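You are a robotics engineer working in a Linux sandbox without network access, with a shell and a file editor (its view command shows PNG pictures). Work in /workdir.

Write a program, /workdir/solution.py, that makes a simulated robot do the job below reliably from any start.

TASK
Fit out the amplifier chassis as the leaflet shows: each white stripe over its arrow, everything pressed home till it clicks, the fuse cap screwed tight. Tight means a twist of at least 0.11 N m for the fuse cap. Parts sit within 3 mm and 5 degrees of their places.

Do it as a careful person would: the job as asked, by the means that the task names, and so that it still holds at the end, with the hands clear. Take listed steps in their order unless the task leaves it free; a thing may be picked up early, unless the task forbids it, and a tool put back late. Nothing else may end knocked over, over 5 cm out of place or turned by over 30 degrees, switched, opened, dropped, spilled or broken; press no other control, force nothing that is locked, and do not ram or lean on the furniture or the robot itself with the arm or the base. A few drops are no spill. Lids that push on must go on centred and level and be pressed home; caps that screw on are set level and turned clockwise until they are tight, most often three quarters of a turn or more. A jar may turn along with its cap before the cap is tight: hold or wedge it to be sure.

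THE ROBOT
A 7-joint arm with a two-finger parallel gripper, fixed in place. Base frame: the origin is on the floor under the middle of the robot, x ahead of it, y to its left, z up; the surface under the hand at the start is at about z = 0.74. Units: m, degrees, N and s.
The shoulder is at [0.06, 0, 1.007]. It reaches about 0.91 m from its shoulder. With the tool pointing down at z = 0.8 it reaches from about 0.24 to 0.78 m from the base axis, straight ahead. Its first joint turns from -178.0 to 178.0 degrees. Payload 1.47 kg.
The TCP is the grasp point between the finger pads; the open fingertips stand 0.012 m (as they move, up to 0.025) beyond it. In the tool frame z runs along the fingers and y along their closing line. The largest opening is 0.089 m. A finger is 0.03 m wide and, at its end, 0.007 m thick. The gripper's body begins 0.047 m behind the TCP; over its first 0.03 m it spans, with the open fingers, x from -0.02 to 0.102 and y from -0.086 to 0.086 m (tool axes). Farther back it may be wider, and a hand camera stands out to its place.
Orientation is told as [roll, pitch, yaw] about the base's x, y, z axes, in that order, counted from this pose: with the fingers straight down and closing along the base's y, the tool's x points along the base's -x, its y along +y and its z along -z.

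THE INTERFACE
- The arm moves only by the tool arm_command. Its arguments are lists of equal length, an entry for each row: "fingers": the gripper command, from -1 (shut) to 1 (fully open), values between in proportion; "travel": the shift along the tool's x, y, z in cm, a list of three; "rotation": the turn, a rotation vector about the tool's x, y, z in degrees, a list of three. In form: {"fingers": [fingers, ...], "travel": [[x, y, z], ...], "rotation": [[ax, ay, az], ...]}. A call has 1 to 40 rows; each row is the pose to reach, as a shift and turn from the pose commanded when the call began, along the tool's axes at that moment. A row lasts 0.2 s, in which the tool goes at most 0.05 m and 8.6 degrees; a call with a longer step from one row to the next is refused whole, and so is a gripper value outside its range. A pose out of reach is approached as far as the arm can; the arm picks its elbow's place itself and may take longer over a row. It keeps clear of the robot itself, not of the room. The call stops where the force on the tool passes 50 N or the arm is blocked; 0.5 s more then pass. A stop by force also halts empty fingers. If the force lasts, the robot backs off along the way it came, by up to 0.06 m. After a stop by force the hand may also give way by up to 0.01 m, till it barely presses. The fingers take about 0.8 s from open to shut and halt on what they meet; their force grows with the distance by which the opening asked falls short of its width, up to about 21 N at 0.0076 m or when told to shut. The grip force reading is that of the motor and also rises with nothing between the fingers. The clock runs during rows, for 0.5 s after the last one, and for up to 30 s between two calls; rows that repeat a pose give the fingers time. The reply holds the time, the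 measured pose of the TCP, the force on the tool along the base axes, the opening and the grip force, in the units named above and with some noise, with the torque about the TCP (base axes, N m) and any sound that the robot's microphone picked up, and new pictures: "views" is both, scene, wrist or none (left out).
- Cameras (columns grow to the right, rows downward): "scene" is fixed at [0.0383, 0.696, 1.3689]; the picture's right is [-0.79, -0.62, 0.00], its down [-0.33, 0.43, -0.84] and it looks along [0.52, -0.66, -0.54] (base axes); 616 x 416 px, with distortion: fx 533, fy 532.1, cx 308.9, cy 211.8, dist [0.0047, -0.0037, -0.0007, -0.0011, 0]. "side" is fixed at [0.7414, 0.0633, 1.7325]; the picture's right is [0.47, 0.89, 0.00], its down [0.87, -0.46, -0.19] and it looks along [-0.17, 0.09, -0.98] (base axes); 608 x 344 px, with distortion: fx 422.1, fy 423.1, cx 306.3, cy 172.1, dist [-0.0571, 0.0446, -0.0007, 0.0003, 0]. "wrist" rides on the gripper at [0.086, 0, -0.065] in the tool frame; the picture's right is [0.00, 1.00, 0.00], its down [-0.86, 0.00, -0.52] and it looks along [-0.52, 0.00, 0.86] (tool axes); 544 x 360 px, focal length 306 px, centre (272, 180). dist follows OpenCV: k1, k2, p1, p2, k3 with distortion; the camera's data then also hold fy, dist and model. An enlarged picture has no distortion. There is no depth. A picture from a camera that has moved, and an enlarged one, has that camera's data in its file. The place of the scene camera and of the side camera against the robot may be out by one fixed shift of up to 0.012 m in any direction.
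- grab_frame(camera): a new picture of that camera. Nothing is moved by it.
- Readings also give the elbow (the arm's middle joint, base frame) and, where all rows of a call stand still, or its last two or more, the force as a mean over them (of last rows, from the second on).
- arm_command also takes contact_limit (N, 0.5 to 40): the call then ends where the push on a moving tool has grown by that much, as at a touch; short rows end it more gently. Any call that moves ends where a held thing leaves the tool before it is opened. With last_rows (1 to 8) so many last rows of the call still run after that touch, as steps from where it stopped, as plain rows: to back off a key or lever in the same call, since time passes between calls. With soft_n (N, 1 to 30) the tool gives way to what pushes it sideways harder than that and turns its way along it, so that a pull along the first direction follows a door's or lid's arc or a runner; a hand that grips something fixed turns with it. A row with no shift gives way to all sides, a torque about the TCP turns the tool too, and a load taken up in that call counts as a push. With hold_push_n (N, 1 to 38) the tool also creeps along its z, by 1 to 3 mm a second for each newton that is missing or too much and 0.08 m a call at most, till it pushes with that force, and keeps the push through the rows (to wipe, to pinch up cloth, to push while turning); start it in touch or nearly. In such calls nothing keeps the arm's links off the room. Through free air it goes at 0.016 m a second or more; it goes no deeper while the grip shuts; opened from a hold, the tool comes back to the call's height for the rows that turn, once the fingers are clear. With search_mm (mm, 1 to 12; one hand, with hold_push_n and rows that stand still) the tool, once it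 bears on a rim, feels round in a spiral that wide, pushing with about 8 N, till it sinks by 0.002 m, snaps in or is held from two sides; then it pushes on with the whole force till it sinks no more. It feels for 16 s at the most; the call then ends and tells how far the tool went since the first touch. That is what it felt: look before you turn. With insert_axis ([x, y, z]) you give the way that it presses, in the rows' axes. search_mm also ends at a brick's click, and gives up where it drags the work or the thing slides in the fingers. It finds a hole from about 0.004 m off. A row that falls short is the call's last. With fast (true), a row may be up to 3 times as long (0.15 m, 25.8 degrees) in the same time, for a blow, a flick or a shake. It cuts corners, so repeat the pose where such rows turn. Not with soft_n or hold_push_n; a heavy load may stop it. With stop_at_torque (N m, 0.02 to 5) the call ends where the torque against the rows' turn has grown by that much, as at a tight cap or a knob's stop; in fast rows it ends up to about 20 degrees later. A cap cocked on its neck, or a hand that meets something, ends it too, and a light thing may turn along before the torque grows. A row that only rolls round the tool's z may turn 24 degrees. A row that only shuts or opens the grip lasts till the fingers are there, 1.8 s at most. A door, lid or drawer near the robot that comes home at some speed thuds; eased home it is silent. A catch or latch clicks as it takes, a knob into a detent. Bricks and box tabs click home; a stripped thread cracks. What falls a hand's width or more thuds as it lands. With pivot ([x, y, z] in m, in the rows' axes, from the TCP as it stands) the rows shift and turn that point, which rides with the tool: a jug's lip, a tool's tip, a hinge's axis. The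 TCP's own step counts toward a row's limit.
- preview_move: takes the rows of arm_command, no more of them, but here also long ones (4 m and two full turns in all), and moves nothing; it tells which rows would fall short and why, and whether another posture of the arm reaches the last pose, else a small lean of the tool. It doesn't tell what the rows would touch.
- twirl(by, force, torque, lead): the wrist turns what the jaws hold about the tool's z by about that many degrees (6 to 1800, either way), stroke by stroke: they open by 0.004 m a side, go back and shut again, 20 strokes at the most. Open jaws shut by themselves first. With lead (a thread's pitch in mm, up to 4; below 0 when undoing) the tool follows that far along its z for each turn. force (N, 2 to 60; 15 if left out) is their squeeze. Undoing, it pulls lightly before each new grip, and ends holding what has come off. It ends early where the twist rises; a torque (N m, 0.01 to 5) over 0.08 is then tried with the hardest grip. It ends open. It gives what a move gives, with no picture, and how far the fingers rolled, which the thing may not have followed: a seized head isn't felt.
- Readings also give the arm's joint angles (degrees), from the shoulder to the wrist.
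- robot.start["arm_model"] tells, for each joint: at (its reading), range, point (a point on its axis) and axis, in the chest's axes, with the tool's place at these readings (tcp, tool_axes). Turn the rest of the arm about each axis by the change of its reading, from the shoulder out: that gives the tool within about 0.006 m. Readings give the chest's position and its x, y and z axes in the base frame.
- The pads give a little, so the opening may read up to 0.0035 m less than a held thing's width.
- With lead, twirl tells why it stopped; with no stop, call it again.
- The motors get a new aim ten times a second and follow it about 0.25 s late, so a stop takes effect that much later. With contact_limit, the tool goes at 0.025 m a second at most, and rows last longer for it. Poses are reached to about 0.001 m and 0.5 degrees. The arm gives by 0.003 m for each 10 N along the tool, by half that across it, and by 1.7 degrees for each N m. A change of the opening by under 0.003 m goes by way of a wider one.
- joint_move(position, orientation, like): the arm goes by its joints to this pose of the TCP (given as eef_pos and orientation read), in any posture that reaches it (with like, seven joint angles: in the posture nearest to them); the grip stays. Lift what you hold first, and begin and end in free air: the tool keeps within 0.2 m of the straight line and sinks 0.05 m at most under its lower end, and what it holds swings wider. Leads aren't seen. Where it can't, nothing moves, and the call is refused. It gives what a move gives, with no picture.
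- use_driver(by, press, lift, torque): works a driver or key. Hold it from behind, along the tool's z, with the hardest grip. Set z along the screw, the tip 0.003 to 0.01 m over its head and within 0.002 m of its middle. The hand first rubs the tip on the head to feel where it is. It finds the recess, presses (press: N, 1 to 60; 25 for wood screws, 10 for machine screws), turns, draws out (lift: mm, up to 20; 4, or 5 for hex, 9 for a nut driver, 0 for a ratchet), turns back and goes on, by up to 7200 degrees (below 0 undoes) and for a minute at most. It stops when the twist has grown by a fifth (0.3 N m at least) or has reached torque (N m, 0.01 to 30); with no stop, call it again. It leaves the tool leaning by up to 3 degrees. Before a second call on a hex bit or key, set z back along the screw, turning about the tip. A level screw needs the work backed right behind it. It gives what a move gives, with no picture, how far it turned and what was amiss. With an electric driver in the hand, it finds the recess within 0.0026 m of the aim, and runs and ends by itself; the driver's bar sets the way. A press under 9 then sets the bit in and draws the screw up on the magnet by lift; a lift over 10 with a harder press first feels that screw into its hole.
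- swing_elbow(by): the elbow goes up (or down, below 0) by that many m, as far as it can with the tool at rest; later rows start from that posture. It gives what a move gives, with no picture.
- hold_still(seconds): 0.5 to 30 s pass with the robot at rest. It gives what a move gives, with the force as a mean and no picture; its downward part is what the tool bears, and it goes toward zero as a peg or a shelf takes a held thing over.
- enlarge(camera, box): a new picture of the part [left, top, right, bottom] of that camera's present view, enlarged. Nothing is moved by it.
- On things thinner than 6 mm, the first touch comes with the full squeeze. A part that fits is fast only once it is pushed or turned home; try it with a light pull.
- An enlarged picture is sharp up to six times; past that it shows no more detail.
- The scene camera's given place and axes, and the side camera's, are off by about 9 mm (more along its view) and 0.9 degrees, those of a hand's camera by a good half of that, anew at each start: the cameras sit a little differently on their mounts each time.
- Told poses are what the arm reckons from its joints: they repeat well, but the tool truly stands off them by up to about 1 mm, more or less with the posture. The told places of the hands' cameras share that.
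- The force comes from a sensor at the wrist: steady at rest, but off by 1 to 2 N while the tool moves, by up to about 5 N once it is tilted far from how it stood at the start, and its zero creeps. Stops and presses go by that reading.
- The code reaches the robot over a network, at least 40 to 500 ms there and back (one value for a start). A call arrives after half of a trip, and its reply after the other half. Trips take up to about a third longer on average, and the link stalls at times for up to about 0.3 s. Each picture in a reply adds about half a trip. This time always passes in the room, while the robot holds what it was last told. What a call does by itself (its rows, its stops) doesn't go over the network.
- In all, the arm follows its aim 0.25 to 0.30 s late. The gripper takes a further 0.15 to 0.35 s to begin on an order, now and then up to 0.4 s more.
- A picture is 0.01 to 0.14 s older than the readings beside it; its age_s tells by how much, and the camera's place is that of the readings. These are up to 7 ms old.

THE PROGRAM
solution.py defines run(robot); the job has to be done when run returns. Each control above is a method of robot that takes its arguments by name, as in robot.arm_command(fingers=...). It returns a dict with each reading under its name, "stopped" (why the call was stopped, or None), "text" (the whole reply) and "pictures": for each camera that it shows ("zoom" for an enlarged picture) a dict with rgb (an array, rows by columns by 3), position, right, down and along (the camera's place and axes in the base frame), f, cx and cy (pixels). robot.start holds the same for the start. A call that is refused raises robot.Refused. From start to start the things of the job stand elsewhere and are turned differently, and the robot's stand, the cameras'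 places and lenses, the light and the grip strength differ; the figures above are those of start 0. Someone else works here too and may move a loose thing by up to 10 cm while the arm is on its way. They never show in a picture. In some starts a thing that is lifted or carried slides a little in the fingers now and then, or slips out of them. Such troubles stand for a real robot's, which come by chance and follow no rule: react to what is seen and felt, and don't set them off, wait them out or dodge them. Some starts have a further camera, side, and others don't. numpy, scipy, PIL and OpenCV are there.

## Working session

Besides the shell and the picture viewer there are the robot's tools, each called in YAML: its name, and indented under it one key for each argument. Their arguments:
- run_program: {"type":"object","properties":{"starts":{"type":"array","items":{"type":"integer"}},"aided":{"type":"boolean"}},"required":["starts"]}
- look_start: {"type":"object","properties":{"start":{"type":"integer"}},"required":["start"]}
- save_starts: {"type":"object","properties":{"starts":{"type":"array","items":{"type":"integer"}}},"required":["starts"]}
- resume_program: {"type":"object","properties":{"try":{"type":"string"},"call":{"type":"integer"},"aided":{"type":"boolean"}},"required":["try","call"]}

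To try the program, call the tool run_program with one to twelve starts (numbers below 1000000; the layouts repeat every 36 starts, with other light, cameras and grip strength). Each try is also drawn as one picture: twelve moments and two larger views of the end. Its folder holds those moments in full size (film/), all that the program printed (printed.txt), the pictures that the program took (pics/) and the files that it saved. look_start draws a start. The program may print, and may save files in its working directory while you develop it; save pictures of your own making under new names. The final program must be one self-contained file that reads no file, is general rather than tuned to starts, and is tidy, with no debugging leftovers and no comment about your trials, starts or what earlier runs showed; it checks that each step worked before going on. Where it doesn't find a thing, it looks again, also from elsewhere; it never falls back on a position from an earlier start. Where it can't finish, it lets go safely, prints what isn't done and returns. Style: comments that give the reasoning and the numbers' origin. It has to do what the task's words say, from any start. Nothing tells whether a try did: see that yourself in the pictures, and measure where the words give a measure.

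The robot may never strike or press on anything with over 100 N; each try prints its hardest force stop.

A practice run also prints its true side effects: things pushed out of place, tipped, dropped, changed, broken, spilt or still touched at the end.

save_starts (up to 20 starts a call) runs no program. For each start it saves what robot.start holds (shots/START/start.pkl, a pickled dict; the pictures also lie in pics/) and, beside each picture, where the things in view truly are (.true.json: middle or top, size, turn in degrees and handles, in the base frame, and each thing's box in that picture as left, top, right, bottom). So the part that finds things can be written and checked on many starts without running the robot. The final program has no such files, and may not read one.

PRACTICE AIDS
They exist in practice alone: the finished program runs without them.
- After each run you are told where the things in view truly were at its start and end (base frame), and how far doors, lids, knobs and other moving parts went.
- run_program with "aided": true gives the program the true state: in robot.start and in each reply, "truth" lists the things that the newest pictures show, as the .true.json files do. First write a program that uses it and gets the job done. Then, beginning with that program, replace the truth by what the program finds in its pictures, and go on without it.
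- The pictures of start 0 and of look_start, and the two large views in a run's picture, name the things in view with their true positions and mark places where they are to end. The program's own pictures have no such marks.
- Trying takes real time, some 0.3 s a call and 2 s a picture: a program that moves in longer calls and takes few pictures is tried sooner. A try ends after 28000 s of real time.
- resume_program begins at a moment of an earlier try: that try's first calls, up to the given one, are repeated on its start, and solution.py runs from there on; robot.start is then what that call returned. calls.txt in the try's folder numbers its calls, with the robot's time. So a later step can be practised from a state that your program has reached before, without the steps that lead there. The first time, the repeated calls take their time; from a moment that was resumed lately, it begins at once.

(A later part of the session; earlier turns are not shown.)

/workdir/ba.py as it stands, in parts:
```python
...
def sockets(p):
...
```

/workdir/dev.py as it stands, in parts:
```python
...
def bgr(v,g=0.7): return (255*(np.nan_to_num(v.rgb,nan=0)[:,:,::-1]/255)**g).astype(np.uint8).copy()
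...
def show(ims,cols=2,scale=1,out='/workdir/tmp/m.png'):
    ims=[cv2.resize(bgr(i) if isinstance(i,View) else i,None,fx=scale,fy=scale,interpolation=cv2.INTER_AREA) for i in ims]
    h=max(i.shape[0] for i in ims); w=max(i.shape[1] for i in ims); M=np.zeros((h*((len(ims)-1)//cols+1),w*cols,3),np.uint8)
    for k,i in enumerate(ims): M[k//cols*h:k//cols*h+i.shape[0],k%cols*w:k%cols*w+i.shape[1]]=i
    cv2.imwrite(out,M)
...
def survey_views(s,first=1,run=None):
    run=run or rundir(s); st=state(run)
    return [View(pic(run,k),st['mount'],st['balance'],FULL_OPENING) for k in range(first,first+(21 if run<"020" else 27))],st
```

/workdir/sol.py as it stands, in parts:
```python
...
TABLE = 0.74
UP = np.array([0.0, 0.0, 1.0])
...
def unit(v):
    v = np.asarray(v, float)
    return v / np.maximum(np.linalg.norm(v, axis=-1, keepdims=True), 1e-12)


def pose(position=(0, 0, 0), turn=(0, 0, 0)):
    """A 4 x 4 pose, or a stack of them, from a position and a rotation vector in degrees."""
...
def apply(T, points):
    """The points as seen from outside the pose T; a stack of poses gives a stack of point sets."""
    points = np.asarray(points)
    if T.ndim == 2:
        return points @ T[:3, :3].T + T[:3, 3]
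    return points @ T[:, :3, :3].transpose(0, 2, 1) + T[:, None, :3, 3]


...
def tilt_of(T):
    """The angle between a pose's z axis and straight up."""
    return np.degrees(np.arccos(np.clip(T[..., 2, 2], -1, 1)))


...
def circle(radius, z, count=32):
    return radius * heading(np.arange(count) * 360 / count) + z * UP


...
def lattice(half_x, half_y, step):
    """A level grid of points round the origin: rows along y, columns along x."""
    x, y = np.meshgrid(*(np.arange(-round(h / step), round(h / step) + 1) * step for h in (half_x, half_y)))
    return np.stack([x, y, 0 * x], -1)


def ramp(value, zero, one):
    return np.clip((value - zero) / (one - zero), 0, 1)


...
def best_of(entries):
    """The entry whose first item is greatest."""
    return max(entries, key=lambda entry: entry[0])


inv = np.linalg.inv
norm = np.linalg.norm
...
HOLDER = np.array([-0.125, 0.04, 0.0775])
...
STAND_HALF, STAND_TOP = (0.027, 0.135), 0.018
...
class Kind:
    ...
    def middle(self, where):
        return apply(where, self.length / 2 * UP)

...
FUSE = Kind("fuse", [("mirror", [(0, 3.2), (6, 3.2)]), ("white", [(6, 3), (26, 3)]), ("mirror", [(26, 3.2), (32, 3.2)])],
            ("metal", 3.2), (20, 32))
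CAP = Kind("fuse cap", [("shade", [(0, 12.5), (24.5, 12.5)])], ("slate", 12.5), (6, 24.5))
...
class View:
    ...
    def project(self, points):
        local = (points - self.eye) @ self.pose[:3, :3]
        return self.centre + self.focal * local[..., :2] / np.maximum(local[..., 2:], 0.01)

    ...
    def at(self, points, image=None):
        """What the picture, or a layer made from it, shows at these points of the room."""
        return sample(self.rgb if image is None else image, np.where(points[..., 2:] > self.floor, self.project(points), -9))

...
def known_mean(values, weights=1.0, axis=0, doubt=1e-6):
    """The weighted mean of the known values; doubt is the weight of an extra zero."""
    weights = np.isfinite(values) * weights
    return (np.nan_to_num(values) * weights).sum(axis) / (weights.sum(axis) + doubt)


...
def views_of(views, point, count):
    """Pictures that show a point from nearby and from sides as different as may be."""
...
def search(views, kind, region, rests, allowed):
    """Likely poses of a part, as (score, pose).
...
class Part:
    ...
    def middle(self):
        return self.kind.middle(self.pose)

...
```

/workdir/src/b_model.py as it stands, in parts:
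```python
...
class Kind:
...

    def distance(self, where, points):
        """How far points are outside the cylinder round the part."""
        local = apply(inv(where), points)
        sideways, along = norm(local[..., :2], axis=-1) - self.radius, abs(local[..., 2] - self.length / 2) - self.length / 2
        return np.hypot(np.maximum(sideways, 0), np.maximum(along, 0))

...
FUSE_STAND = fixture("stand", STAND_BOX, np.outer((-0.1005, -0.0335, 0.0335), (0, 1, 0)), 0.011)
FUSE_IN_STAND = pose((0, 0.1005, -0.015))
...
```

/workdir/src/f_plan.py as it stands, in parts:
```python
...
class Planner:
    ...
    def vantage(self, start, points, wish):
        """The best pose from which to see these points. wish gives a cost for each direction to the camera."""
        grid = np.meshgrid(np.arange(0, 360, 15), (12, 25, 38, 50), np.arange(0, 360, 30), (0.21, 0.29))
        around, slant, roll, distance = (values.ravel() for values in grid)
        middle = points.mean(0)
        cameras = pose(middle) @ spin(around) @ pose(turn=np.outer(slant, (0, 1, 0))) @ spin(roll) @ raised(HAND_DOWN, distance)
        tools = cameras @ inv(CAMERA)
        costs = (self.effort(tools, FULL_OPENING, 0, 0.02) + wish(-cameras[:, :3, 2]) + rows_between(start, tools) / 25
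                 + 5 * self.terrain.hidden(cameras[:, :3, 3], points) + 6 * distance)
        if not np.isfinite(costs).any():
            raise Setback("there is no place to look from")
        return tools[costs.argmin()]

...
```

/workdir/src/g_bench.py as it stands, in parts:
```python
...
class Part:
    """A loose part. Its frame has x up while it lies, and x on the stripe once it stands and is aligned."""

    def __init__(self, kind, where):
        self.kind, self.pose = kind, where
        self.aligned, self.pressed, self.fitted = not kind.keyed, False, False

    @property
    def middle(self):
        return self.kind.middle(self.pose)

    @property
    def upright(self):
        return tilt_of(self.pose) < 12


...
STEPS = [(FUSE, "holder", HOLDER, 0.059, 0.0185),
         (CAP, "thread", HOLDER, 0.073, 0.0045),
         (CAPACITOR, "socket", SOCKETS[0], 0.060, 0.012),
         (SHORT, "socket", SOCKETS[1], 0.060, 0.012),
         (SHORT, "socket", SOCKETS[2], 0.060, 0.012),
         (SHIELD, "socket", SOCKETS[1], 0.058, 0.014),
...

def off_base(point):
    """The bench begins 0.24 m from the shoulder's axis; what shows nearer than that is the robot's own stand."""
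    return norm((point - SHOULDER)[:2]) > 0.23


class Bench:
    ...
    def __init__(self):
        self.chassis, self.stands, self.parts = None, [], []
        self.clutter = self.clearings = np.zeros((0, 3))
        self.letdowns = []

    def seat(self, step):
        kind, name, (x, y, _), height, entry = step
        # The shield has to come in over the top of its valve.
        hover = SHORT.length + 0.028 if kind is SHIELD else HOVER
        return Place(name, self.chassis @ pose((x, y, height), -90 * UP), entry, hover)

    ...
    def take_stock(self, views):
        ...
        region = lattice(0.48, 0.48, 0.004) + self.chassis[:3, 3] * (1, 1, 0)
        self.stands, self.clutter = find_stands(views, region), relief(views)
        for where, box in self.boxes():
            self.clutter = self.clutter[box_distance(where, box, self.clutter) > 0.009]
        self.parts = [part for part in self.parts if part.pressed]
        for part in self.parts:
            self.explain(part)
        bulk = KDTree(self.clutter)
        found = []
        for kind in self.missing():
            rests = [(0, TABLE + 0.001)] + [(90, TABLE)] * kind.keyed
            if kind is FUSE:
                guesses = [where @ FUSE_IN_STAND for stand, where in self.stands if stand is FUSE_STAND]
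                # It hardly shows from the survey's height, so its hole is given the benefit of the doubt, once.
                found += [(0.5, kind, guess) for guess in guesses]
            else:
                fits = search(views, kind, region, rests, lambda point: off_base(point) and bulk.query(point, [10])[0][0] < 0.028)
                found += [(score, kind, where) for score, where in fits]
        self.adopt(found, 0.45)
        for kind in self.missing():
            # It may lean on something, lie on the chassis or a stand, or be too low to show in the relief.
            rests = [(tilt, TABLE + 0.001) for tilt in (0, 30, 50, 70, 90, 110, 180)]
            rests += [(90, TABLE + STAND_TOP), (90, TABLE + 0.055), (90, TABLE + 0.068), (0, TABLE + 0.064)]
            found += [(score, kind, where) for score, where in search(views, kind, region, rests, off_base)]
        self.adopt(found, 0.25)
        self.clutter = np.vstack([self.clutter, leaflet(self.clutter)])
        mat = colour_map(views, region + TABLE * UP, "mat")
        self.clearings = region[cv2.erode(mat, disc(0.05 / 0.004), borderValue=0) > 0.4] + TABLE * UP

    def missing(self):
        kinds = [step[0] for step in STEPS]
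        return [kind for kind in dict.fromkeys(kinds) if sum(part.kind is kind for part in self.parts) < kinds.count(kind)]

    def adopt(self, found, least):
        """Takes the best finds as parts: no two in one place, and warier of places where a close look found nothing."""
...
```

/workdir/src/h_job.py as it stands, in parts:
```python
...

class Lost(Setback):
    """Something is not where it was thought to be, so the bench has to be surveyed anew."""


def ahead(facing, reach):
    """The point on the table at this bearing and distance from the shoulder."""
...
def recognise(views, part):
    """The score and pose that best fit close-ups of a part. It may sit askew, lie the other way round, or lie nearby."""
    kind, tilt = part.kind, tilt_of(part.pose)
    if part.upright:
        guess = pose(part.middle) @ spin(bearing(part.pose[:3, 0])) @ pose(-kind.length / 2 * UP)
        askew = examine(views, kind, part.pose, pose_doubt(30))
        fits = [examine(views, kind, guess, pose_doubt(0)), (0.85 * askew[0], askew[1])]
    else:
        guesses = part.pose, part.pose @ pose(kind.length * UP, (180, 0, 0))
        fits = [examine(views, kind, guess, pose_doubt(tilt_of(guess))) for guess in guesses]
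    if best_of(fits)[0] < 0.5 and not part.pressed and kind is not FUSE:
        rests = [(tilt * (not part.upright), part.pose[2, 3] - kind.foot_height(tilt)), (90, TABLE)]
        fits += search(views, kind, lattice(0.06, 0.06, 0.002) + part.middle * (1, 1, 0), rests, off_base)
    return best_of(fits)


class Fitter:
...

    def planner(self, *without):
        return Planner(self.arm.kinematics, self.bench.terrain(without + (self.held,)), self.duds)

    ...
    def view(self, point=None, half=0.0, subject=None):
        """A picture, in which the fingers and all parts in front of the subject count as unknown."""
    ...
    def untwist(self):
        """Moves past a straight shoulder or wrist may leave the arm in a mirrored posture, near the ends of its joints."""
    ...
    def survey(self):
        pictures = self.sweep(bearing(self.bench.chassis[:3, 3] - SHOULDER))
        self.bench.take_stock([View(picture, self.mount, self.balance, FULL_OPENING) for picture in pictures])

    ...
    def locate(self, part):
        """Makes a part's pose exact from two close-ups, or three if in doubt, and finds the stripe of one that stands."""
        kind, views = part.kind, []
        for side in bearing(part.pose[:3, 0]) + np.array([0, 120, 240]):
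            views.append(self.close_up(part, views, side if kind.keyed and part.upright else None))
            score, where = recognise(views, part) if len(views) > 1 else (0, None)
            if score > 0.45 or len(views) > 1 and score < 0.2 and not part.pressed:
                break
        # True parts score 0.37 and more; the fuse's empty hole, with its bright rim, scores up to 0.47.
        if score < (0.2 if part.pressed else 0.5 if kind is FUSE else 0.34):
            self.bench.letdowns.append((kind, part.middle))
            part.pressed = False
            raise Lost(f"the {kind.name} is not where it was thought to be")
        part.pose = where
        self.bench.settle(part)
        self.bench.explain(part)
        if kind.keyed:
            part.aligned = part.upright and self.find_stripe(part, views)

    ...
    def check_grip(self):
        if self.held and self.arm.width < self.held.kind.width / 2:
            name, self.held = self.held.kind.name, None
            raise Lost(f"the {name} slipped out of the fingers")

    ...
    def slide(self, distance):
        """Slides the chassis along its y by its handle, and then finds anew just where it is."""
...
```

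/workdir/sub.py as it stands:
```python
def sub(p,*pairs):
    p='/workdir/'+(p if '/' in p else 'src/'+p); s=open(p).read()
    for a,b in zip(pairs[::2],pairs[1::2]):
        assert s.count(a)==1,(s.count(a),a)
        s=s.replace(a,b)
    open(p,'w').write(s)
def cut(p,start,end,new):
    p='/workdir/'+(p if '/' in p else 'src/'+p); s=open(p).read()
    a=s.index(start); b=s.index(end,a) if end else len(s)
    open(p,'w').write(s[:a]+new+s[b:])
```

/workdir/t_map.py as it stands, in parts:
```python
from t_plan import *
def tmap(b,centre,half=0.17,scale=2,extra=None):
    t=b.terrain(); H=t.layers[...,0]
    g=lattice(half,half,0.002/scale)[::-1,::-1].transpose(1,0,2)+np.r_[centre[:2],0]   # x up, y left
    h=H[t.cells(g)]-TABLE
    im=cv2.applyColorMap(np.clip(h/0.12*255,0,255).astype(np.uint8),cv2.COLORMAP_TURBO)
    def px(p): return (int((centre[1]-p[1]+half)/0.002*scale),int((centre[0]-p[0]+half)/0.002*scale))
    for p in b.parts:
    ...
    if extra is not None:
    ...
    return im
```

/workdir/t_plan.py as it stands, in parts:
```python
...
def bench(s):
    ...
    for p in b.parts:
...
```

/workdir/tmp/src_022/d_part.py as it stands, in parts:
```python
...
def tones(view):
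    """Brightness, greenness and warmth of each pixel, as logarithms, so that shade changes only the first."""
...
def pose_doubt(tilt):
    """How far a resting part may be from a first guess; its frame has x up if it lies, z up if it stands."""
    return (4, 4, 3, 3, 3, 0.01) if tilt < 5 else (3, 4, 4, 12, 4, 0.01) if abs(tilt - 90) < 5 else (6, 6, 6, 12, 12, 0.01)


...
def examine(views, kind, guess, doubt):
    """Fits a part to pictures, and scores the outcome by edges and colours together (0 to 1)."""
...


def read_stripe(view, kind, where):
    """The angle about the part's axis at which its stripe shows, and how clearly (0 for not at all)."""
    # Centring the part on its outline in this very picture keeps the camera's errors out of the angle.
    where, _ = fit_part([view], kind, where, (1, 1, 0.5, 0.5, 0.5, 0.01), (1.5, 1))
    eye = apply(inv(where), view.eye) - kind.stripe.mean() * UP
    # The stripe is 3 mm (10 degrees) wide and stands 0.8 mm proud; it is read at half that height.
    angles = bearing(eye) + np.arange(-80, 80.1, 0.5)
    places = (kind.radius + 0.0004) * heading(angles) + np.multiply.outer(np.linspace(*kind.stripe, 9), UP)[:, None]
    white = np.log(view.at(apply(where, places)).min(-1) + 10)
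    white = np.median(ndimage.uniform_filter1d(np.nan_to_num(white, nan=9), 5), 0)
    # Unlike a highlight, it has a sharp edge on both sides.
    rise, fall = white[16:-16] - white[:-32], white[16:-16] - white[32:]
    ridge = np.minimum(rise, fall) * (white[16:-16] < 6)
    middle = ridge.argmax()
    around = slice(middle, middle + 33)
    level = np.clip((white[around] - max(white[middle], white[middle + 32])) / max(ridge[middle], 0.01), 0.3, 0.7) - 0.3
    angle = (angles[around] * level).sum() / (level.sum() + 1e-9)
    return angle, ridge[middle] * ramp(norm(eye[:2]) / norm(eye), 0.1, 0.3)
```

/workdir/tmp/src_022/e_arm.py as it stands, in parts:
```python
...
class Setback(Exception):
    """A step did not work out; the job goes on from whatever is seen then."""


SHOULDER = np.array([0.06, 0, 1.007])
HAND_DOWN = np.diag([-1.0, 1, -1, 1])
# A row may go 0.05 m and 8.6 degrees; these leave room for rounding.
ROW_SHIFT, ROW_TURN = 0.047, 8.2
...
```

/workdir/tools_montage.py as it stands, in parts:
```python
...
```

```bash
cd /workdir && sed -n 271,520p src/h_job.py
```

```text
        view = self.view(part.middle, 0.55 * kind.length + 0.015, part)
        # One picture can tell where it is on the table, but no more than that.
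        level = np.where(abs(part.pose[2, :3]) < 0.75, 1.5, 0.1)
        where, share = fit_part([view], kind, part.pose, (*level, 0.1, 0.1, 0.01), (4, 3, 2, 1.5, 1))
        if share < 0.18:
            self.duds.append(part.pose @ hold)
            raise Lost(f"the {kind.name} has moved")
        part.pose, tool = where, where @ hold
        arm.move(raised(tool, hover))
        arm.move(tool, 0.1, contact_limit=5)
        # A touch in the last millimetres is the table's, which the fingertips almost reach round a thin part.
        if norm(arm.pose[:3, 3] - tool[:3, 3]) > 0.0025:
            self.duds.append(tool)
            arm.move(raised(arm.pose, hover), 0.3)
            raise Setback(f"the fingers met something on the way to the {kind.name}")
        if not arm.stopped and norm(arm.pose[:3, 3] - tool[:3, 3]) > 0.0007:
            arm.move(tool)

    def withdraw(self, opening):
        self.held = None
        self.arm.set_opening(opening)
        self.arm.move(raised(self.arm.pose, HOVER), 0.25)

    def nudge(self, part, start, opening, travel, where):
        """Turns or pushes a lying part to where it can be picked up."""
        self.approach(part, inv(part.pose) @ start, opening)
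        self.arm.set_opening(0)
        self.arm.move(pose(travel) @ self.arm.pose, 0.08, contact_limit=6)
        self.withdraw(self.arm.width + RELEASE)
        self.duds.append(start)
        part.pose = where

    def drag(self, shift):
        """Drags what the hand grips over the mat, in short steps."""
        arm, end, way = self.arm, self.arm.pose[:3, 3] + shift, unit(shift)
        for _ in range(int(norm(shift) / 0.005) + 6):
            # The chassis takes about 25 N; much more means that it has met something.
            if (end - arm.pose[:3, 3]) @ way < 0.003 or -arm.force @ way > 42:
                break
            # The arm sags as it pushes, which would jam the chassis. It gives by 0.3 mm per N, so this lifts with 4 N.
            arm.move(pose(0.006 * way + 0.0003 * (arm.force[2] + 4) * UP) @ arm.pose, 0.07)
        arm.move(pose(0.0003 * arm.force * (1, 1, 0)) @ arm.pose, 0.07)

    def slide(self, distance):
        """Slides the chassis along its y by its handle, and then finds anew just where it is."""
        arm, bench, here = self.arm, self.bench, self.bench.chassis
        holds, costs = self.planner().grips(here)
        bench.move_chassis(here @ pose((0, distance, 0)))
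        costs += self.planner().grips(bench.chassis)[1]
        bench.move_chassis(here)
        if np.isinf(costs.min()):
            raise Setback("the chassis cannot be taken by its transformer")
        tool, arm.opening = here @ holds[costs.argmin()], HANDLE_OPENING
        self.go(raised(tool, HOVER))
        if arm.move(tool, 0.1, contact_limit=5):
            arm.set_opening(0)
            self.drag(distance * here[:3, 1])
            bench.move_chassis(pose((arm.pose - tool)[:3, 3] * (1, 1, 0)) @ here)
        self.duds.append(tool)
        self.withdraw(HANDLE_OPENING)
        views = self.circle_chassis(0.2)
        # It may have swung by some degrees about the handle.
        guesses = bench.chassis @ pose(HANDLE) @ spin(np.arange(-12, 13, 3)) @ pose(-HANDLE)
        fits = [fit_part(views, CHASSIS, guess, (5, 5, 0.1, 0.01, 0.01, 3), (10, 8, 6, 4, 3, 2, 1.5, 1)) for guess in guesses]
        bench.move_chassis(max(fits, key=lambda fit: fit[1])[0])

    def make_room(self, part, cost):
        """Takes a step towards getting at a part, if there is a way that is cheaper than this. Tells whether it did."""
        nudge = (np.inf,) if part.upright else self.planner(part).best_nudge(part, self.planner())
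        slide, distance, others = self.best_slide(part) if nudge[0] > AWKWARD and not part.pressed else (np.inf, 0, [])
        if cost <= min(nudge[0], slide):
            return False
        if nudge[0] <= slide:
            self.nudge(part, *nudge[1:])
        elif others:
            self.bench.clearings = self.bench.clearings[~self.bench.in_lane(distance, self.bench.clearings, 0.06)]
            self.locate(others[0])
            self.carry(others[0], self.bench.seat(next(step for step in STEPS if step[0] is others[0].kind)), due=False)
        else:
            self.slide(distance)
        return True

    def pick(self, part, hold, opening):
        arm, kind = self.arm, part.kind
        self.approach(part, hold, opening)
        arm.set_opening(0)
        # Glass is up to 3 mm thinner than the base, and the pads give by up to 3.5 mm.
        if not -min(0.007, kind.radius) < arm.width - span(kind, hold) < 0.003:
            self.duds.append(arm.pose)
            self.withdraw(opening)
            raise Setback(f"the fingers did not close on the {kind.name}")
        # The pads centre it between them and turn its axis into their plane, unless they have it by its ends.
        along_x, _, axis, middle = (inv(arm.pose) @ part.pose @ pose(kind.length / 2 * UP))[:3].T
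        grip = frame(middle * (1, 0, 1), axis * (1, span(kind, hold) != kind.width, 1), along_x) @ pose(-kind.length / 2 * UP)
        self.held, self.grip, part.pressed = part, grip, False
        arm.move(raised(arm.pose, HOVER), 0.15)
        self.check_grip()

    def feel_in(self, tool, place):
        """Lowers the held part into a place, trying round about if it lands on the rim. Tells whether it went in.

        The part may have slid down in the fingers, so a touch is judged against the rim as it was last felt.
        """
        arm, sunk, socket = self.arm, place.entry / 2, place.name == "socket"
        # Pins find their way from 2 mm off, the other parts from about 1 mm.
        offsets = list(apply(spin(bearing(tool[:3, 1]) - 90), PROBES * (0.0022 if self.held.kind.keyed else 0.0014)))
        arm.clicked, rim, before = False, place.entry, offsets[0]
        arm.move(raised(tool, rim + 0.004), 0.1, contact_limit=4)
        while True:
            offset = offsets.pop(0)
            arm.move(pose(offset - 0.005 * UP) @ tool, 0.03, contact_limit=6 if socket else 4)
            self.check_grip()
            height = arm.pose[2, 3] - tool[2, 3]
            if not socket and (height < rim - sunk or place.name == "mat"):
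                return bool(arm.stopped)
            if height < rim - sunk and not arm.clicked:
                # The sockets click at under 6 N; at about 10 N the part starts to slide in the fingers.
                arm.move(raised(arm.pose, -0.012), 0.02, contact_limit=10)
            if height > rim + sunk and before is not offset:
                offsets.insert(0, before)
            if arm.clicked or not offsets:
                return arm.clicked
            rim, before = max(height, place.entry), offset
            # The joints have play, so each try is aimed after a move down, like the one that follows.
            above = pose(offsets[0] + (height + place.entry + 0.004) * UP) @ tool
            arm.move(above, 0.12, via=[raised(arm.pose, place.entry + 0.008), raised(above, 0.004)], contact_limit=12)

    def put(self, place, goal):
        """Sets the held part down at a pose and lets go; in a socket it is pressed till it clicks."""
        arm, part = self.arm, self.held
        self.go(raised(goal @ inv(self.grip), place.hover))
        view = self.view()
        view.hide(apply(arm.pose @ self.grip, part.kind.skin(0.01)))
        tool = pose(self.sight(place, view)) @ goal @ inv(self.grip)
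        arm.move(raised(tool, place.hover))
        if not self.feel_in(tool, place):
            self.duds.append(tool)
            arm.move(raised(tool, place.hover), 0.2, via=[raised(arm.pose, place.entry)])
            raise Setback(f"the {part.kind.name} did not go into the {place.name}")
        part.pose, part.pressed = goal, place.name not in ("hole", "mat")
        self.withdraw(span(part.kind, inv(self.grip)) + RELEASE)

    def carry(self, part, seat, due=True):
        """Moves a part one stage nearer home, or just aside if it is not due. If a place will not take it, another has to."""
        planner = self.planner(part)
        picks = planner.picks(part)
        offers = [offer for offer in self.offers(part, seat, planner) if due or offer[0] is not seat]
        _, pick, place, goal = planner.best_move(part.kind, picks, offers)
        cost = picks[1][pick] if place else np.inf
        if cost > AWKWARD and due and self.make_room(part, cost):
            return
        if place is None:
            raise Lost(f"there is no way to move the {part.kind.name}")
        offers.append((Place("mat", part.pose, 0.004), 20 + ONE_SPIN))
        self.pick(part, picks[0][pick], picks[2][pick])
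        for _ in range(5):
            try:
                return self.put(place, goal)
            except Setback as setback:
                if not self.held:
                    raise
                print(setback)
            # What has kept it out of one hole is likely to keep it out of the other holes of that stand too.
            offers = [(other, further) for other, further in offers if other is not place
                      and not (other.name == place.name == "hole" and norm((other.pose - place.pose)[:3, 3]) < 0.2)]
            in_hand = (inv(self.grip)[None], np.zeros(1), None, np.zeros(1))
            _, _, place, goal = planner.best_move(part.kind, in_hand, offers)
            if place is None:
                break
        # Nothing else is left but to lower it till it rests on something, so that it does not fall.
        self.arm.move(raised(self.arm.pose, TABLE - self.arm.pose[2, 3]), 0.05, contact_limit=4)
        self.withdraw(span(part.kind, inv(self.grip)) + RELEASE)
        raise Lost(f"there was no place for the {part.kind.name}")

    def tighten(self, cap):
        """Screws the cap down from straight above. 0.15 N m leaves a margin over the 0.11 N m that is asked for."""
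        holds, _, openings, leans = self.planner(cap).picks(cap)
        if not len(holds):
            raise Setback("the fuse cap cannot be reached")
        best = abs(leans).argmin()
        self.approach(cap, holds[best], openings[best])
        for _ in range(4):
            self.arm.note(self.robot.twirl(by=720, torque=0.15, lead=1.1))
            tight = "rose to the torque" in self.arm.text
            if tight:
                break
        self.arm.opening = self.arm.width
        self.arm.move(raised(self.arm.pose, HOVER), 0.25)
        if not tight:
            raise Setback("the fuse cap did not get tight")

    def is_home(self, part, seat):
        error = inv(seat.pose) @ part.pose
        turned = abs(bearing(error[:3, 0])) if part.kind.keyed and part.aligned else 0
        return part.pressed and norm(error[:3, 3]) < 0.005 and turned < 3.5

    def do(self, step):
        kind, part, lost, self.duds = step[0], None, False, []
        for _ in range(20):
            try:
                self.untwist()
                if lost:
                    self.survey()
                    part, lost = None, False
                seat, part = self.bench.seat(step), part or self.select(kind)
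                self.locate(part)
                if self.is_home(part, seat):
                    if kind is CAP:
                        self.tighten(part)
                    part.fitted = True
                    return
                self.carry(part, seat)
            except Setback as setback:
                print(setback)
                lost = isinstance(setback, Lost)
        raise Setback(f"the {kind.name} could not be fitted")

    def tidy_up(self):
        """Slides the chassis back if it has been drawn aside; it may end 0.05 m from where it stood, no more."""
        self.duds = []
        # With all parts in, the handle may be out of reach at the very place.
        for leeway in (0, 0.015, 0.028, 0.038, None):
            astray = (inv(self.bench.chassis) @ self.origin)[:3, 3]
            if norm(astray) < (0.048 if leeway is None else leeway + 0.008):
                return
            try:
                if leeway is not None:
                    self.untwist()
                    self.slide(astray[1] - np.sign(astray[1]) * leeway)
            except Setback as setback:
                print(setback)
        print(f"The chassis stands {norm(astray):.3f} m from where it stood.")


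def run(robot):
    fitter, done = Fitter(robot), 0
    try:
        fitter.first_survey()
        for step in STEPS:
            fitter.do(step)
            done += 1
        fitter.tidy_up()
    except Setback as setback:
        print(f"{setback}. Not fitted:", ", ".join(step[0].name for step in STEPS[done:]))
```

```bash
cd /workdir && cat dev.py && cat t_hard.py && cat exp/back.py mkback.py && ls runs | tail -20
```

```text
import glob,pickle,sys,os,time,json,importlib
import numpy as np,cv2
np.set_printoptions(precision=4,suppress=True,linewidth=200)
src=''.join(open(f).read() for f in sorted(glob.glob('/workdir/src/*.py')))
open('/workdir/sol.py','w').write(src)
from sol import *
import sol,truth
from tools_montage import montage
RUNS={int(d.split('start')[1]):d for d in sorted(glob.glob('/workdir/runs/009_*')+glob.glob('/workdir/runs/01[01]_*')) if os.path.exists(d+'/cal2.pkl')}
def load(d,pat,mount=np.eye(4),bal=(0,1)):
    out=[]
    for f in sorted(glob.glob(f'{d}/{pat}.pkl')):
        k=pickle.load(open(f,'rb')); v=View(k['pic'],mount,bal,k['width']); v.name=os.path.basename(f)[:-4]; v.truth=k['truth'] or []; v.T=k['T']; v.q=k['q']; out.append(v)
    return out
def alltruth(views):
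    T={}
    for v in views:
        for t in v.truth:
            if 'centre' in t: T[(t['name'],round(t['centre'][0],2),round(t['centre'][1],2))]=t
    return list(T.values())
def bgr(v,g=0.7): return (255*(np.nan_to_num(v.rgb,nan=0)[:,:,::-1]/255)**g).astype(np.uint8).copy()
KINDS={'fuse':FUSE,'fuse cap':CAP,'capacitor can':CAPACITOR,'short valve':SHORT,'tall valve':TALL,'rectifier valve':RECTIFIER,'valve shield':SHIELD}
def drawpart(im,v,kind,P,col=(0,0,255),s=1):
    pts,_=outline(v,kind,P,0.002)
    for u in v.project(apply(P,pts)): cv2.circle(im,tuple((((u+.5)*s-.5)*16).astype(int).tolist()),10,col,-1,cv2.LINE_AA,4)
    return im
RUNS2={int(d.split('start')[1]):d for d in sorted(glob.glob('/workdir/runs/015_*'))}
def prep(d):
    """views (calibrated, balanced), chassis, truth list"""
    f='/workdir/tmp/prep_%s.pkl'%os.path.basename(d)
    if not os.path.exists(f):
        V=load(d,'s??'); C=load(d,'cal?')
        ch=max((spot_chassis(v) for v in V[len(V)//2-1:len(V)//2+2]+[V[len(V)//6]]),key=lambda e:e[0])[1]
        ch,X,n=calibrate(V+C,ch); pickle.dump((ch,X,colour_balance(V+C,ch)),open(f,'wb'))
    ch,X,bal=pickle.load(open(f,'rb')); V=load(d,'s??',X,bal)
    return V,ch,alltruth(V)
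def pic(run,k):
    """k-th picture (1-based, as pN in log.txt) of a run"""
    fs=[f for f in sorted(glob.glob(f'/workdir/runs/{run}/pics/*.png'),key=lambda f:int(os.path.basename(f).split('_')[0])) if not os.path.basename(f).startswith('000')]
    f=fs[k-1]; j=json.load(open(f[:-3]+'json')); j['rgb']=cv2.imread(f)[:,:,::-1].copy(); return j
def state(run,n=None):
    fs=sorted(glob.glob(f'/workdir/runs/{run}/state*.pkl'),key=lambda f:int(f.split('state')[-1][:-4]))
    return pickle.load(open(fs[0] if n is None else [f for f in fs if int(f.split('state')[-1][:-4])<=n][-1],'rb'))
def vw(run,k,opening=None):
    st=state(run); return View(pic(run,k),st['mount'],st['balance'],opening)
def show(ims,cols=2,scale=1,out='/workdir/tmp/m.png'):
    ims=[cv2.resize(bgr(i) if isinstance(i,View) else i,None,fx=scale,fy=scale,interpolation=cv2.INTER_AREA) for i in ims]
    h=max(i.shape[0] for i in ims); w=max(i.shape[1] for i in ims); M=np.zeros((h*((len(ims)-1)//cols+1),w*cols,3),np.uint8)
    for k,i in enumerate(ims): M[k//cols*h:k//cols*h+i.shape[0],k%cols*w:k%cols*w+i.shape[1]]=i
    cv2.imwrite(out,M)
def rundir(s): return os.path.basename(sorted(glob.glob('/workdir/runs/*_start%d'%s))[-1])
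def survey_views(s,first=1,run=None):
    run=run or rundir(s); st=state(run)
    return [View(pic(run,k),st['mount'],st['balance'],FULL_OPENING) for k in range(first,first+(21 if run<"020" else 27))],st
from t_map import *
def load_state(run,n=10**6):
    st=state(run,n); f=Fitter(R(truth.start(0))); b=f.bench
    b.chassis=st['chassis']; b.stands=[(FUSE_STAND if k else PLAIN_STAND,w) for k,w in st['stands']]
    for nm,P,al,pr,fi in st['parts']:
        p=Part(KINDS[nm],P); p.aligned,p.pressed,p.fitted=al,pr,fi; b.parts.append(p)
    b.clutter=st['clutter'].astype(float); b.clearings=st['clearings']; return f
HARD={737:(TALL,(.508,.46)),751:(TALL,(.8,.391)),745:(CAPACITOR,(.903,.204)),749:(CAPACITOR,(.341,-.695))}
def hard(s,n=10**6):
    f=load_state('022_start%d'%s,n); k,xy=HARD[s]
    return f,min((p for p in f.bench.parts if p.kind is k),key=lambda p:norm(p.middle[:2]-xy))

def run(robot):
    robot.start['arm_model']=MODEL; robot.start['chest position']=CHEST
    import pickle
    st=pickle.loads(STATE); r=_Robot(robot); f=Fitter(r); b=f.bench
    b.chassis=st['chassis']; b.stands=[(FUSE_STAND if k else PLAIN_STAND,w) for k,w in st['stands']]
    b.parts=[Part(s[0],b.seat(s).pose) for s in STEPS]
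    for q in b.parts: q.pressed=True
    b.clutter=st['clutter'].astype(float); f.mount,f.balance,f.origin=st['mount'],st['balance'],st['origin']
    robot.start['pictures']={'wrist':robot.grab_frame(camera='wrist')['pictures']['wrist']}
    f.tidy_up()
    print(open('log.txt').read()[-2600:])
import sys,pickle
from dev import *
run=sys.argv[1]; s=int(run.split('start')[1]); st=state(run,10**6); st['origin']=state(run)['chassis']; st['clutter']=st['clutter'][::3].astype(np.float16); st['clearings']=None
S=truth.start(s%36)
open('exp/_st.py','w').write('\nMODEL=%r\nCHEST=%r\nSTATE=%r\n'%(json.loads(json.dumps(S['arm_model'],default=lambda a:a.tolist())),list(map(float,S['chest position'])),pickle.dumps(st)))
022_start752
022_start753
022_start754
022_start755
023_start737
024_start737
024_start745
024_start749
024_start751
025_start737
026_start737
027_start737
028_start751
029_start751
030_start756
030_start757
030_start758
030_start759
030_start762
030_start765
```

```bash
cd /workdir && cp -r src tmp/src_030 && ./px <<'E'
from dev import *
ims=[]
for s,first,pt in ((762,34,(.615,-.066,.801)),(756,34,(.52,.31,.76)),(757,70,(.515,-.053,.82)),(758,70,(.597,-.025,.82))):
    V,st=survey_views(s,first,'030_start%d'%s)
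    for v in views_of(V,np.array(pt),3):
        u=v.project(np.array(pt)).round().astype(int); im=cv2.copyMakeBorder(bgr(v),60,60,60,60,0)
        ims.append(cv2.resize(im[u[1]+10:u[1]+110,u[0]+10:u[0]+110],None,fx=3,fy=3,interpolation=cv2.INTER_CUBIC))
show(ims,3)
E
grep -h -i -B1 -A1 "slipped" runs/02[0-4]*/log.txt | cut -c1-220 | head -50
```

```text
 137  398 p48    arm_command ['stopped in row 8: the held thing left the tool; the commanded pose is now the measured one'] [21.6, 20.7, -21.4, 116.6, 14.9, 69.7, 7.0]
 137  398 p48 !! pick the capacitor slipped out of the fingers
 191  480 p75 [942 132] stock [('capaci', 89), ('rectif', 90), ('shield', 0), ('short ', 0), ('short ', 0), ('tall v', 90), ('tall v', 88)] missing [] 2
--
 133  413 p46    arm_command ['stopped in row 8: the held thing left the tool; the commanded pose is now the measured one'] [13.7, 27.1, -14.9, 107.7, 14.7, 81.2, 7.3]
 133  413 p46 !! pick the capacitor slipped out of the fingers
 187  496 p73 [951 127] stock [('capaci', 89), ('shield', 0), ('rectif', 89), ('short ', 0), ('short ', 0), ('tall v', 90), ('tall v', 89)] missing [] 2
--
 295  880 p84 approach share 0.73 [-0.4  1.  -0. ] err[-1.1  0.8 -0. ] tilt 90.0/91 dir -0.8 open 12 miss [ 0.4  0.1 -0.4] [ 62.3  -1.4  -2.9 159.8 -57.   42.7 -32.6]
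 297  885 p84 !! pick the tall valve slipped out of the fingers
 299  892 p84    swing_elbow [] [2.2, -47.6, -16.0, 150.7, -22.9, 50.9, 10.3]
--
 270  705 p83 approach share 0.74 [ 0.2 -0.5  0. ] err[ 0.3 -1.2  0.6] tilt 89.0/91 dir -0.4 open 12 miss [-0.2  0.7 -0.1] [  22.7   51.4   24.2   82.6   17.8   56.3 -109.8]
 272  710 p83 !! pick the tall valve slipped out of the fingers
 287  731 p89    swing_elbow [] [32.5, -50.4, 16.8, 149.8, 22.4, 49.8, -17.3]
--
 382  934 p123    arm_command ['stopped in row 8: the held thing left the tool; the commanded pose is now the measured one'] [5.2, 50.9, 8.7, 68.4, 2.5, 43.0, 55.6]
 382  934 p123 !! go the tall valve slipped out of the fingers
 398  955 p130    swing_elbow [] [48.4, -49.7, 15.3, 149.7, 19.7, 49.5, -15.5]
--
 490 1154 p163    arm_command ['stopped in row 8: the held thing left the tool; the commanded pose is now the measured one'] [30.9, 51.6, 26.3, 68.9, -38.5, 79.9, -43.3]
 490 1154 p163 !! pick the rectifier slipped out of the fingers
 504 1174 p169    swing_elbow [] [33.6, -50.4, 16.6, 150.3, 20.8, 49.0, -15.9]
--
 126  386 p46    arm_command ['stopped in row 8: the held thing left the tool; the commanded pose is now the measured one'] [16.3, 27.3, -17.8, 107.9, 15.9, 81.1, 6.1]
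 126  386 p46 !! pick the capacitor slipped out of the fingers
 180  469 p73 [552 117] stock [('capaci', 89), ('rectif', 90), ('shield', 0), ('short ', 0), ('short ', 0), ('tall v', 89), ('tall v', 88)] missing [] 2
--
 231  651 p63    arm_command ['stopped in row 8: the held thing left the tool; the commanded pose is now the measured one'] [30.7, 29.1, 0.2, 80.6, -0.5, 67.0, 31.4]
 231  651 p63 !! go the capacitor slipped out of the fingers
 285  721 p90 [804 143] stock [('capaci', 92), ('shield', 0), ('short ', 0), ('short ', 0), ('rectif', 92), ('tall v', 89), ('tall v', 90)] missing [] 2
--
 272  707 p82    arm_command ['heard: thud', 'stopped in row 8: the held thing left the tool; the commanded pose is now the measured one'] [35.0, 20.4, 7.9, 103.8, -5.5, 59.3, -11.3]
 272  707 p82 !! go the rectifier slipped out of the fingers
 326  776 p109 [836 155] stock [('rectif', 90), ('tall v', 89), ('tall v', 88)] missing [] 2
--
 396 1010 p129    arm_command ['stopped in row 8: the held thing left the tool; the commanded pose is now the measured one'] [38.0, 74.2, -20.7, 35.7, 10.1, 46.1, 68.9]
 396 1010 p129 !! pick the tall valve slipped out of the fingers
 398 1019 p129    swing_elbow [] [-8.1, -50.3, -15.2, 150.2, -20.3, 49.3, 16.1]
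```

View /workdir/tmp/m.png

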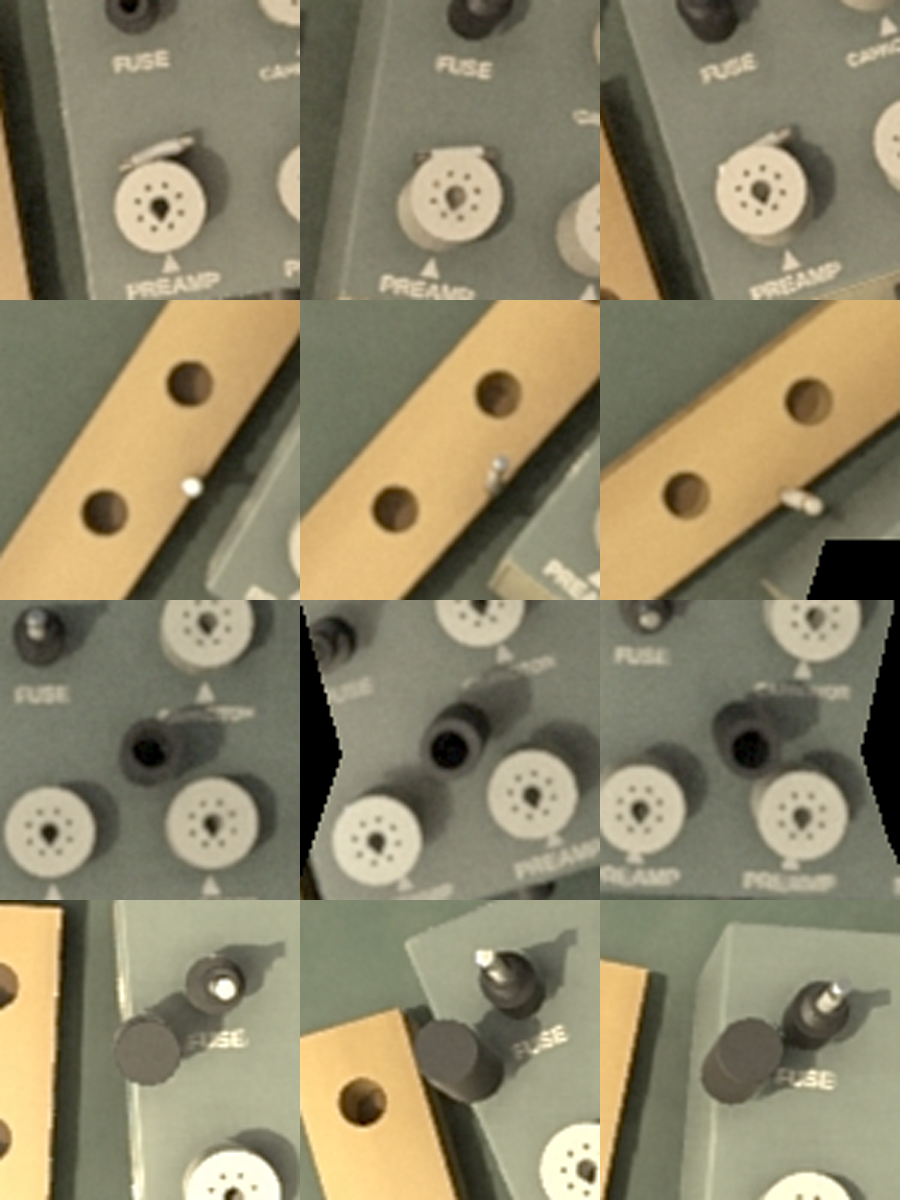

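```bash
cd /workdir && grep -h DROP runs/030_*/log.txt; grep -h "has moved\|not where" runs/02[0-4]*/log.txt | cut -c1-100; ./px <<'E'
from dev import *
rests=[(t,TABLE+.001) for t in (0,30,50,70,90,110,180)]+[(t,TABLE+h) for t in (0,90) for h in (STAND_TOP,.055,.066)]
for s,first,pt,kind in ((762,34,(.615,-.066,.801),FUSE),(756,34,(.52,.31,.76),FUSE),(765,34,(.28,.41,.774),FUSE),(759,34,(0,0,0),FUSE),(757,70,(.515,-.053,.82),CAP),(758,70,(.597,-.025,.82),CAP)):
    V,st=survey_views(s,first,'030_start%d'%s); t0=time.time()
    if s==759: pt=apply(st['chassis'],HOLDER)
    F=search(V,kind,lattice(.13,.13,.002)+np.r_[pt[:2],0]+(.02,.03,0),rests,off_base)
    print(s,'%.0fs'%(time.time()-t0),[('%.2f'%a,int(norm(kind.middle(w)-pt)*1e3),int(tilt_of(w))) for a,w in sorted(F,key=lambda e:-e[0])[:7]])
E
```

```text
  76  149 p33 DROP fuse 1 [520. 287. 876.]
 475  901 p219 DROP fuse cap 0 [438.  18. 816.]
  73  141 p33 DROP fuse 0 [407.  82. 836.]
 177  359 p69 DROP fuse cap 2 [551. -24. 892.]
  74  153 p33 DROP fuse 0 [418.  51. 836.]
 166  337 p69 DROP fuse cap 2 [603. -30. 886.]
  74  162 p33 DROP fuse 2 [528. 421. 891.]
  85  170 p33 DROP fuse 2 [662. -60. 890.]
  75  148 p33 DROP fuse 1 [280. 409. 873.]
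 534 1240 p142 !! locate the short valve is not where it was thought to be
  91  195 p40 !! approach the fuse cap has moved
 128  403 p48 !! approach the capacitor has moved
 267  721 p88 !! approach the shield has moved
 244  778 p80 !! locate the tall valve is not where it was thought to be
762 10s [('0.32', 6, 93), ('0.32', 37, 90), ('0.30', 84, 86), ('0.29', 23, 88), ('0.26', 61, 91), ('0.26', 180, 87), ('0.26', 99, 86)]
756 10s [('0.50', 26, 0), ('0.29', 113, 90), ('0.24', 103, 91), ('0.23', 103, 85), ('0.23', 103, 92), ('0.22', 104, 91), ('0.21', 95, 4)]
765 10s [('0.55', 1, 0), ('0.31', 127, 87), ('0.28', 76, 88), ('0.28', 153, 92), ('0.28', 131, 86), ('0.27', 87, 85), ('0.27', 147, 87)]
759 9s [('0.50', 145, 89), ('0.49', 136, 90), ('0.49', 148, 94), ('0.47', 144, 90), ('0.47', 144, 89), ('0.46', 134, 90), ('0.46', 134, 89)]
757 6s [('0.50', 11, 4), ('0.38', 6, 4), ('0.36', 12, 80), ('0.24', 162, 103), ('0.24', 127, 91), ('0.23', 131, 91), ('0.23', 119, 1)]
758 5s [('0.49', 11, 2), ('0.47', 11, 1), ('0.27', 37, 3), ('0.25', 42, 2), ('0.25', 24, 88), ('0.22', 69, 90), ('0.19', 72, 103)]
```

```bash
cd /workdir && cat sub.py && ./px <<'E'
from sub import *
sub('h_job.py','''class Lost(Setback):
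    """Something is not where it was thought to be, so the bench has to be surveyed anew."""


''','',
'''    if part.upright:
        guess = pose(part.middle)''','''    if part.upright:
        guess = pose(part.middle)''',
'''        guesses = part.pose, part.pose @ pose(kind.length * UP, (180, 0, 0))
        fits = [examine(views, kind, guess, pose_doubt(tilt_of(guess))) for guess in guesses]''',
'''        fits = [examine(views, kind, guess, pose_doubt(tilt_of(guess))) for guess in kind.both_ways(part.pose)]''',
'''rests, off_base)
    return best_of(fits)''','''rests, in_reach)
    score, where = best_of(fits)
    if kind is CAP and not part.pressed:
        where = max(kind.both_ways(where), key=lambda way: bore_at_foot(views, way))
    return score, where''',
'''            self.bench.letdowns.append((kind, part.middle))
''','',
'''            name, self.held = self.held.kind.name, None
            raise Lost(f"the {name} slipped out of the fingers")''',
'''            part, self.held = self.held, None
            # A move ends where the part leaves the hand, so it has fallen from about here.
            part.pose = self.arm.pose @ self.grip
            self.bench.fall = part.middle
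            raise Lost(f"the {part.kind.name} slipped out of the fingers")''',
'''            raise Setback(f"the fingers did not close on the {kind.name}")''','''            raise Lost(f"the fingers did not close on the {kind.name}")''',
'''                if lost:
                    self.survey()
''','''                if lost:
                    self.survey()
''',
'''                lost = isinstance(setback, Lost)
''','''                if isinstance(setback, Lost):
                    self.bench.letdowns += [(kind, part.middle)] if part else []
                    part, lost = None, True
''',
'''                    part, lost = None, False
                seat''','''                    lost = False
                seat''',
'''        # With all parts in, the handle may be out of reach at the very place.
        for leeway in (0, 0.015, 0.028, 0.038, None):
            astray = (inv(self.bench.chassis) @ self.origin)[:3, 3]
            if norm(astray) < (0.048 if leeway is None else leeway + 0.008):
                return
            try:
                if leeway is not None:
                    self.untwist()
                    self.slide(astray[1] - np.sign(astray[1]) * leeway)
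            except Setback as setback:
                print(setback)
        print(f"The chassis stands {norm(astray):.3f} m from where it stood.")
''','''        # With all parts in, the handle may be out of reach at the very place.
        for leeway in (0, 0.015, 0.028, 0.038):
            if norm(self.astray) < leeway + 0.008:
                return
            try:
                self.untwist()
                self.slide(self.astray[1] - np.sign(self.astray[1]) * leeway)
            except Setback as setback:
                print(setback)
        if norm(self.astray) > 0.048:
            print(f"The chassis stands {norm(self.astray):.3f} m from where it stood.")
''',
'''    def planner(self, *without):''','''    @property
    def astray(self):
        """The way from the chassis back to where it was found, in its own axes."""
        return (inv(self.bench.chassis) @ self.origin)[:3, 3]

    def planner(self, *without):''')
sub('e_arm.py','''    """A step did not work out; the job goes on from whatever is seen then."""
''','''    """A step did not work out; the job goes on from whatever is seen then."""


class Lost(Setback):
    """Something is not where it was thought to be, so the bench has to be surveyed anew."""
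''')
sub('f_plan.py','raise Setback("there is no place to look from")','raise Lost("there is no place to look from")')
sub('b_model.py','''    def distance(self, where, points):''','''    def both_ways(self, where):
        """This pose, and the same turned end for end."""
        return where, where @ pose(self.length * UP, (180, 0, 0))

    def distance(self, where, points):''')
sub('d_part.py','''    return (4, 4, 3, 3, 3, 0.01) if tilt < 5 else (3, 4, 4, 12, 4, 0.01) if abs(tilt - 90) < 5 else (6, 6, 6, 12, 12, 0.01)''',
'''    if abs(tilt - 90) > 85:
        return 4, 4, 3, 3, 3, 0.01
    return (3, 4, 4, 12, 4, 0.01) if abs(tilt - 90) < 5 else (6, 6, 6, 12, 12, 0.01)''',
'''def read_stripe(''','''def bore_at_foot(views, where):
    """Above 0 if the cap's foot shows a bore darker than its rim; its outline is the same both ways round."""
    middle, rim = (np.array([view.at(apply(where, circle(radius, 0)), tones(view))[:, 0] for view in views]).mean(1)
                   for radius in (0.003, 0.01))
    facing = [unit(where[:3, 3] - view.eye) @ where[:3, 2] for view in views]
    return known_mean(rim - middle - 0.4, ramp(np.array(facing), 0.2, 0.6))


def read_stripe(''')
sub('g_bench.py','''def off_base(point):
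    """The bench begins 0.24 m from the shoulder's axis; what shows nearer than that is the robot's own stand."""
    return norm((point - SHOULDER)[:2]) > 0.23''','''def in_reach(point):
    """What shows nearer to the shoulder's axis than this is the robot's own stand; farther out the hand cannot get."""
    return 0.23 < norm((point - SHOULDER)[:2]) < 0.92


# How a part may have come to rest, as tilt and height: on the table in any way, or on a stand, the chassis or its sockets.
ODD_RESTS = [(tilt, TABLE + 0.001) for tilt in (0, 30, 50, 70, 90, 110, 180)]
ODD_RESTS += [(tilt, TABLE + height) for tilt in (0, 90) for height in (STAND_TOP, 0.055, 0.066)]''',
'''        self.letdowns = []
''','''        # Where parts were believed to be and were not to be had, and where the last one fell from the hand.
        self.letdowns, self.fall = [], None
''')
cut('g_bench.py','''        found = []
        for kind in self.missing():''','''        self.clutter = np.vstack([self.clutter, leaflet''','''        found = []
        for kind in self.missing():
            if kind is FUSE:
                # Sunk in a hole, it hardly shows from the survey's height; there it is given the benefit of the doubt.
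                holes = [where @ FUSE_IN_STAND for stand, where in self.stands if stand is FUSE_STAND]
                found += [(0.5, kind, hole) for hole in holes + [self.seat(STEPS[0]).pose]
                          if self.fall is None or norm((hole[:3, 3] - self.fall)[:2]) < 0.03]
            else:
                fits = search(views, kind, region, [(0, TABLE + 0.001)] + [(90, TABLE)] * kind.keyed,
                              lambda point: in_reach(point) and bulk.query(point, [10])[0][0] < 0.028)
                found += [(score, kind, where) for score, where in fits]
        self.adopt(found, 0.45)
        # What is still missing rests in an odd way, or is too low to show in the relief; most likely near where it fell.
        for area in ([] if self.fall is None else [lattice(0.13, 0.13, 0.002) + self.fall * (1, 1, 0)]) + [region]:
            for kind in self.missing():
                found += [(score, kind, where) for score, where in search(views, kind, area, ODD_RESTS, in_reach)]
            self.adopt(found, 0.25)
''')
E
grep -n "off_base" src/* ; sed -n '/def take_stock/,/def missing/p' src/g_bench.py; sed -n '/def do(/,/def tidy/p' src/h_job.py
```

```text
def sub(p,*pairs):
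    p='/workdir/'+(p if '/' in p else 'src/'+p); s=open(p).read()
    for a,b in zip(pairs[::2],pairs[1::2]):
        assert s.count(a)==1,(s.count(a),a)
        s=s.replace(a,b)
    open(p,'w').write(s)
def cut(p,start,end,new):
    p='/workdir/'+(p if '/' in p else 'src/'+p); s=open(p).read()
    a=s.index(start); b=s.index(end,a) if end else len(s)
    open(p,'w').write(s[:a]+new+s[b:])
    def take_stock(self, views):
        """Finds the stands, the parts that are not fitted yet, and the clutter, in pictures taken from above."""
        region = lattice(0.48, 0.48, 0.004) + self.chassis[:3, 3] * (1, 1, 0)
        self.stands, self.clutter = find_stands(views, region), relief(views)
        for where, box in self.boxes():
            self.clutter = self.clutter[box_distance(where, box, self.clutter) > 0.009]
        self.parts = [part for part in self.parts if part.pressed]
        for part in self.parts:
            self.explain(part)
        bulk = KDTree(self.clutter)
        found = []
        for kind in self.missing():
            if kind is FUSE:
                # Sunk in a hole, it hardly shows from the survey's height; there it is given the benefit of the doubt.
                holes = [where @ FUSE_IN_STAND for stand, where in self.stands if stand is FUSE_STAND]
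                found += [(0.5, kind, hole) for hole in holes + [self.seat(STEPS[0]).pose]
                          if self.fall is None or norm((hole[:3, 3] - self.fall)[:2]) < 0.03]
            else:
                fits = search(views, kind, region, [(0, TABLE + 0.001)] + [(90, TABLE)] * kind.keyed,
                              lambda point: in_reach(point) and bulk.query(point, [10])[0][0] < 0.028)
                found += [(score, kind, where) for score, where in fits]
        self.adopt(found, 0.45)
        # What is still missing rests in an odd way, or is too low to show in the relief; most likely near where it fell.
        for area in ([] if self.fall is None else [lattice(0.13, 0.13, 0.002) + self.fall * (1, 1, 0)]) + [region]:
            for kind in self.missing():
                found += [(score, kind, where) for score, where in search(views, kind, area, ODD_RESTS, in_reach)]
            self.adopt(found, 0.25)
        self.clutter = np.vstack([self.clutter, leaflet(self.clutter)])
        mat = colour_map(views, region + TABLE * UP, "mat")
        self.clearings = region[cv2.erode(mat, disc(0.05 / 0.004), borderValue=0) > 0.4] + TABLE * UP

    def missing(self):
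    def do(self, step):
        kind, part, lost, self.duds = step[0], None, False, []
        for _ in range(20):
            try:
                self.untwist()
                if lost:
                    self.survey()
                    lost = False
                seat, part = self.bench.seat(step), part or self.select(kind)
                self.locate(part)
                if self.is_home(part, seat):
                    if kind is CAP:
                        self.tighten(part)
                    part.fitted = True
                    return
                self.carry(part, seat)
            except Setback as setback:
                print(setback)
                if isinstance(setback, Lost):
                    self.bench.letdowns += [(kind, part.middle)] if part else []
                    part, lost = None, True
        raise Setback(f"the {kind.name} could not be fitted")

    def tidy_up(self):
```

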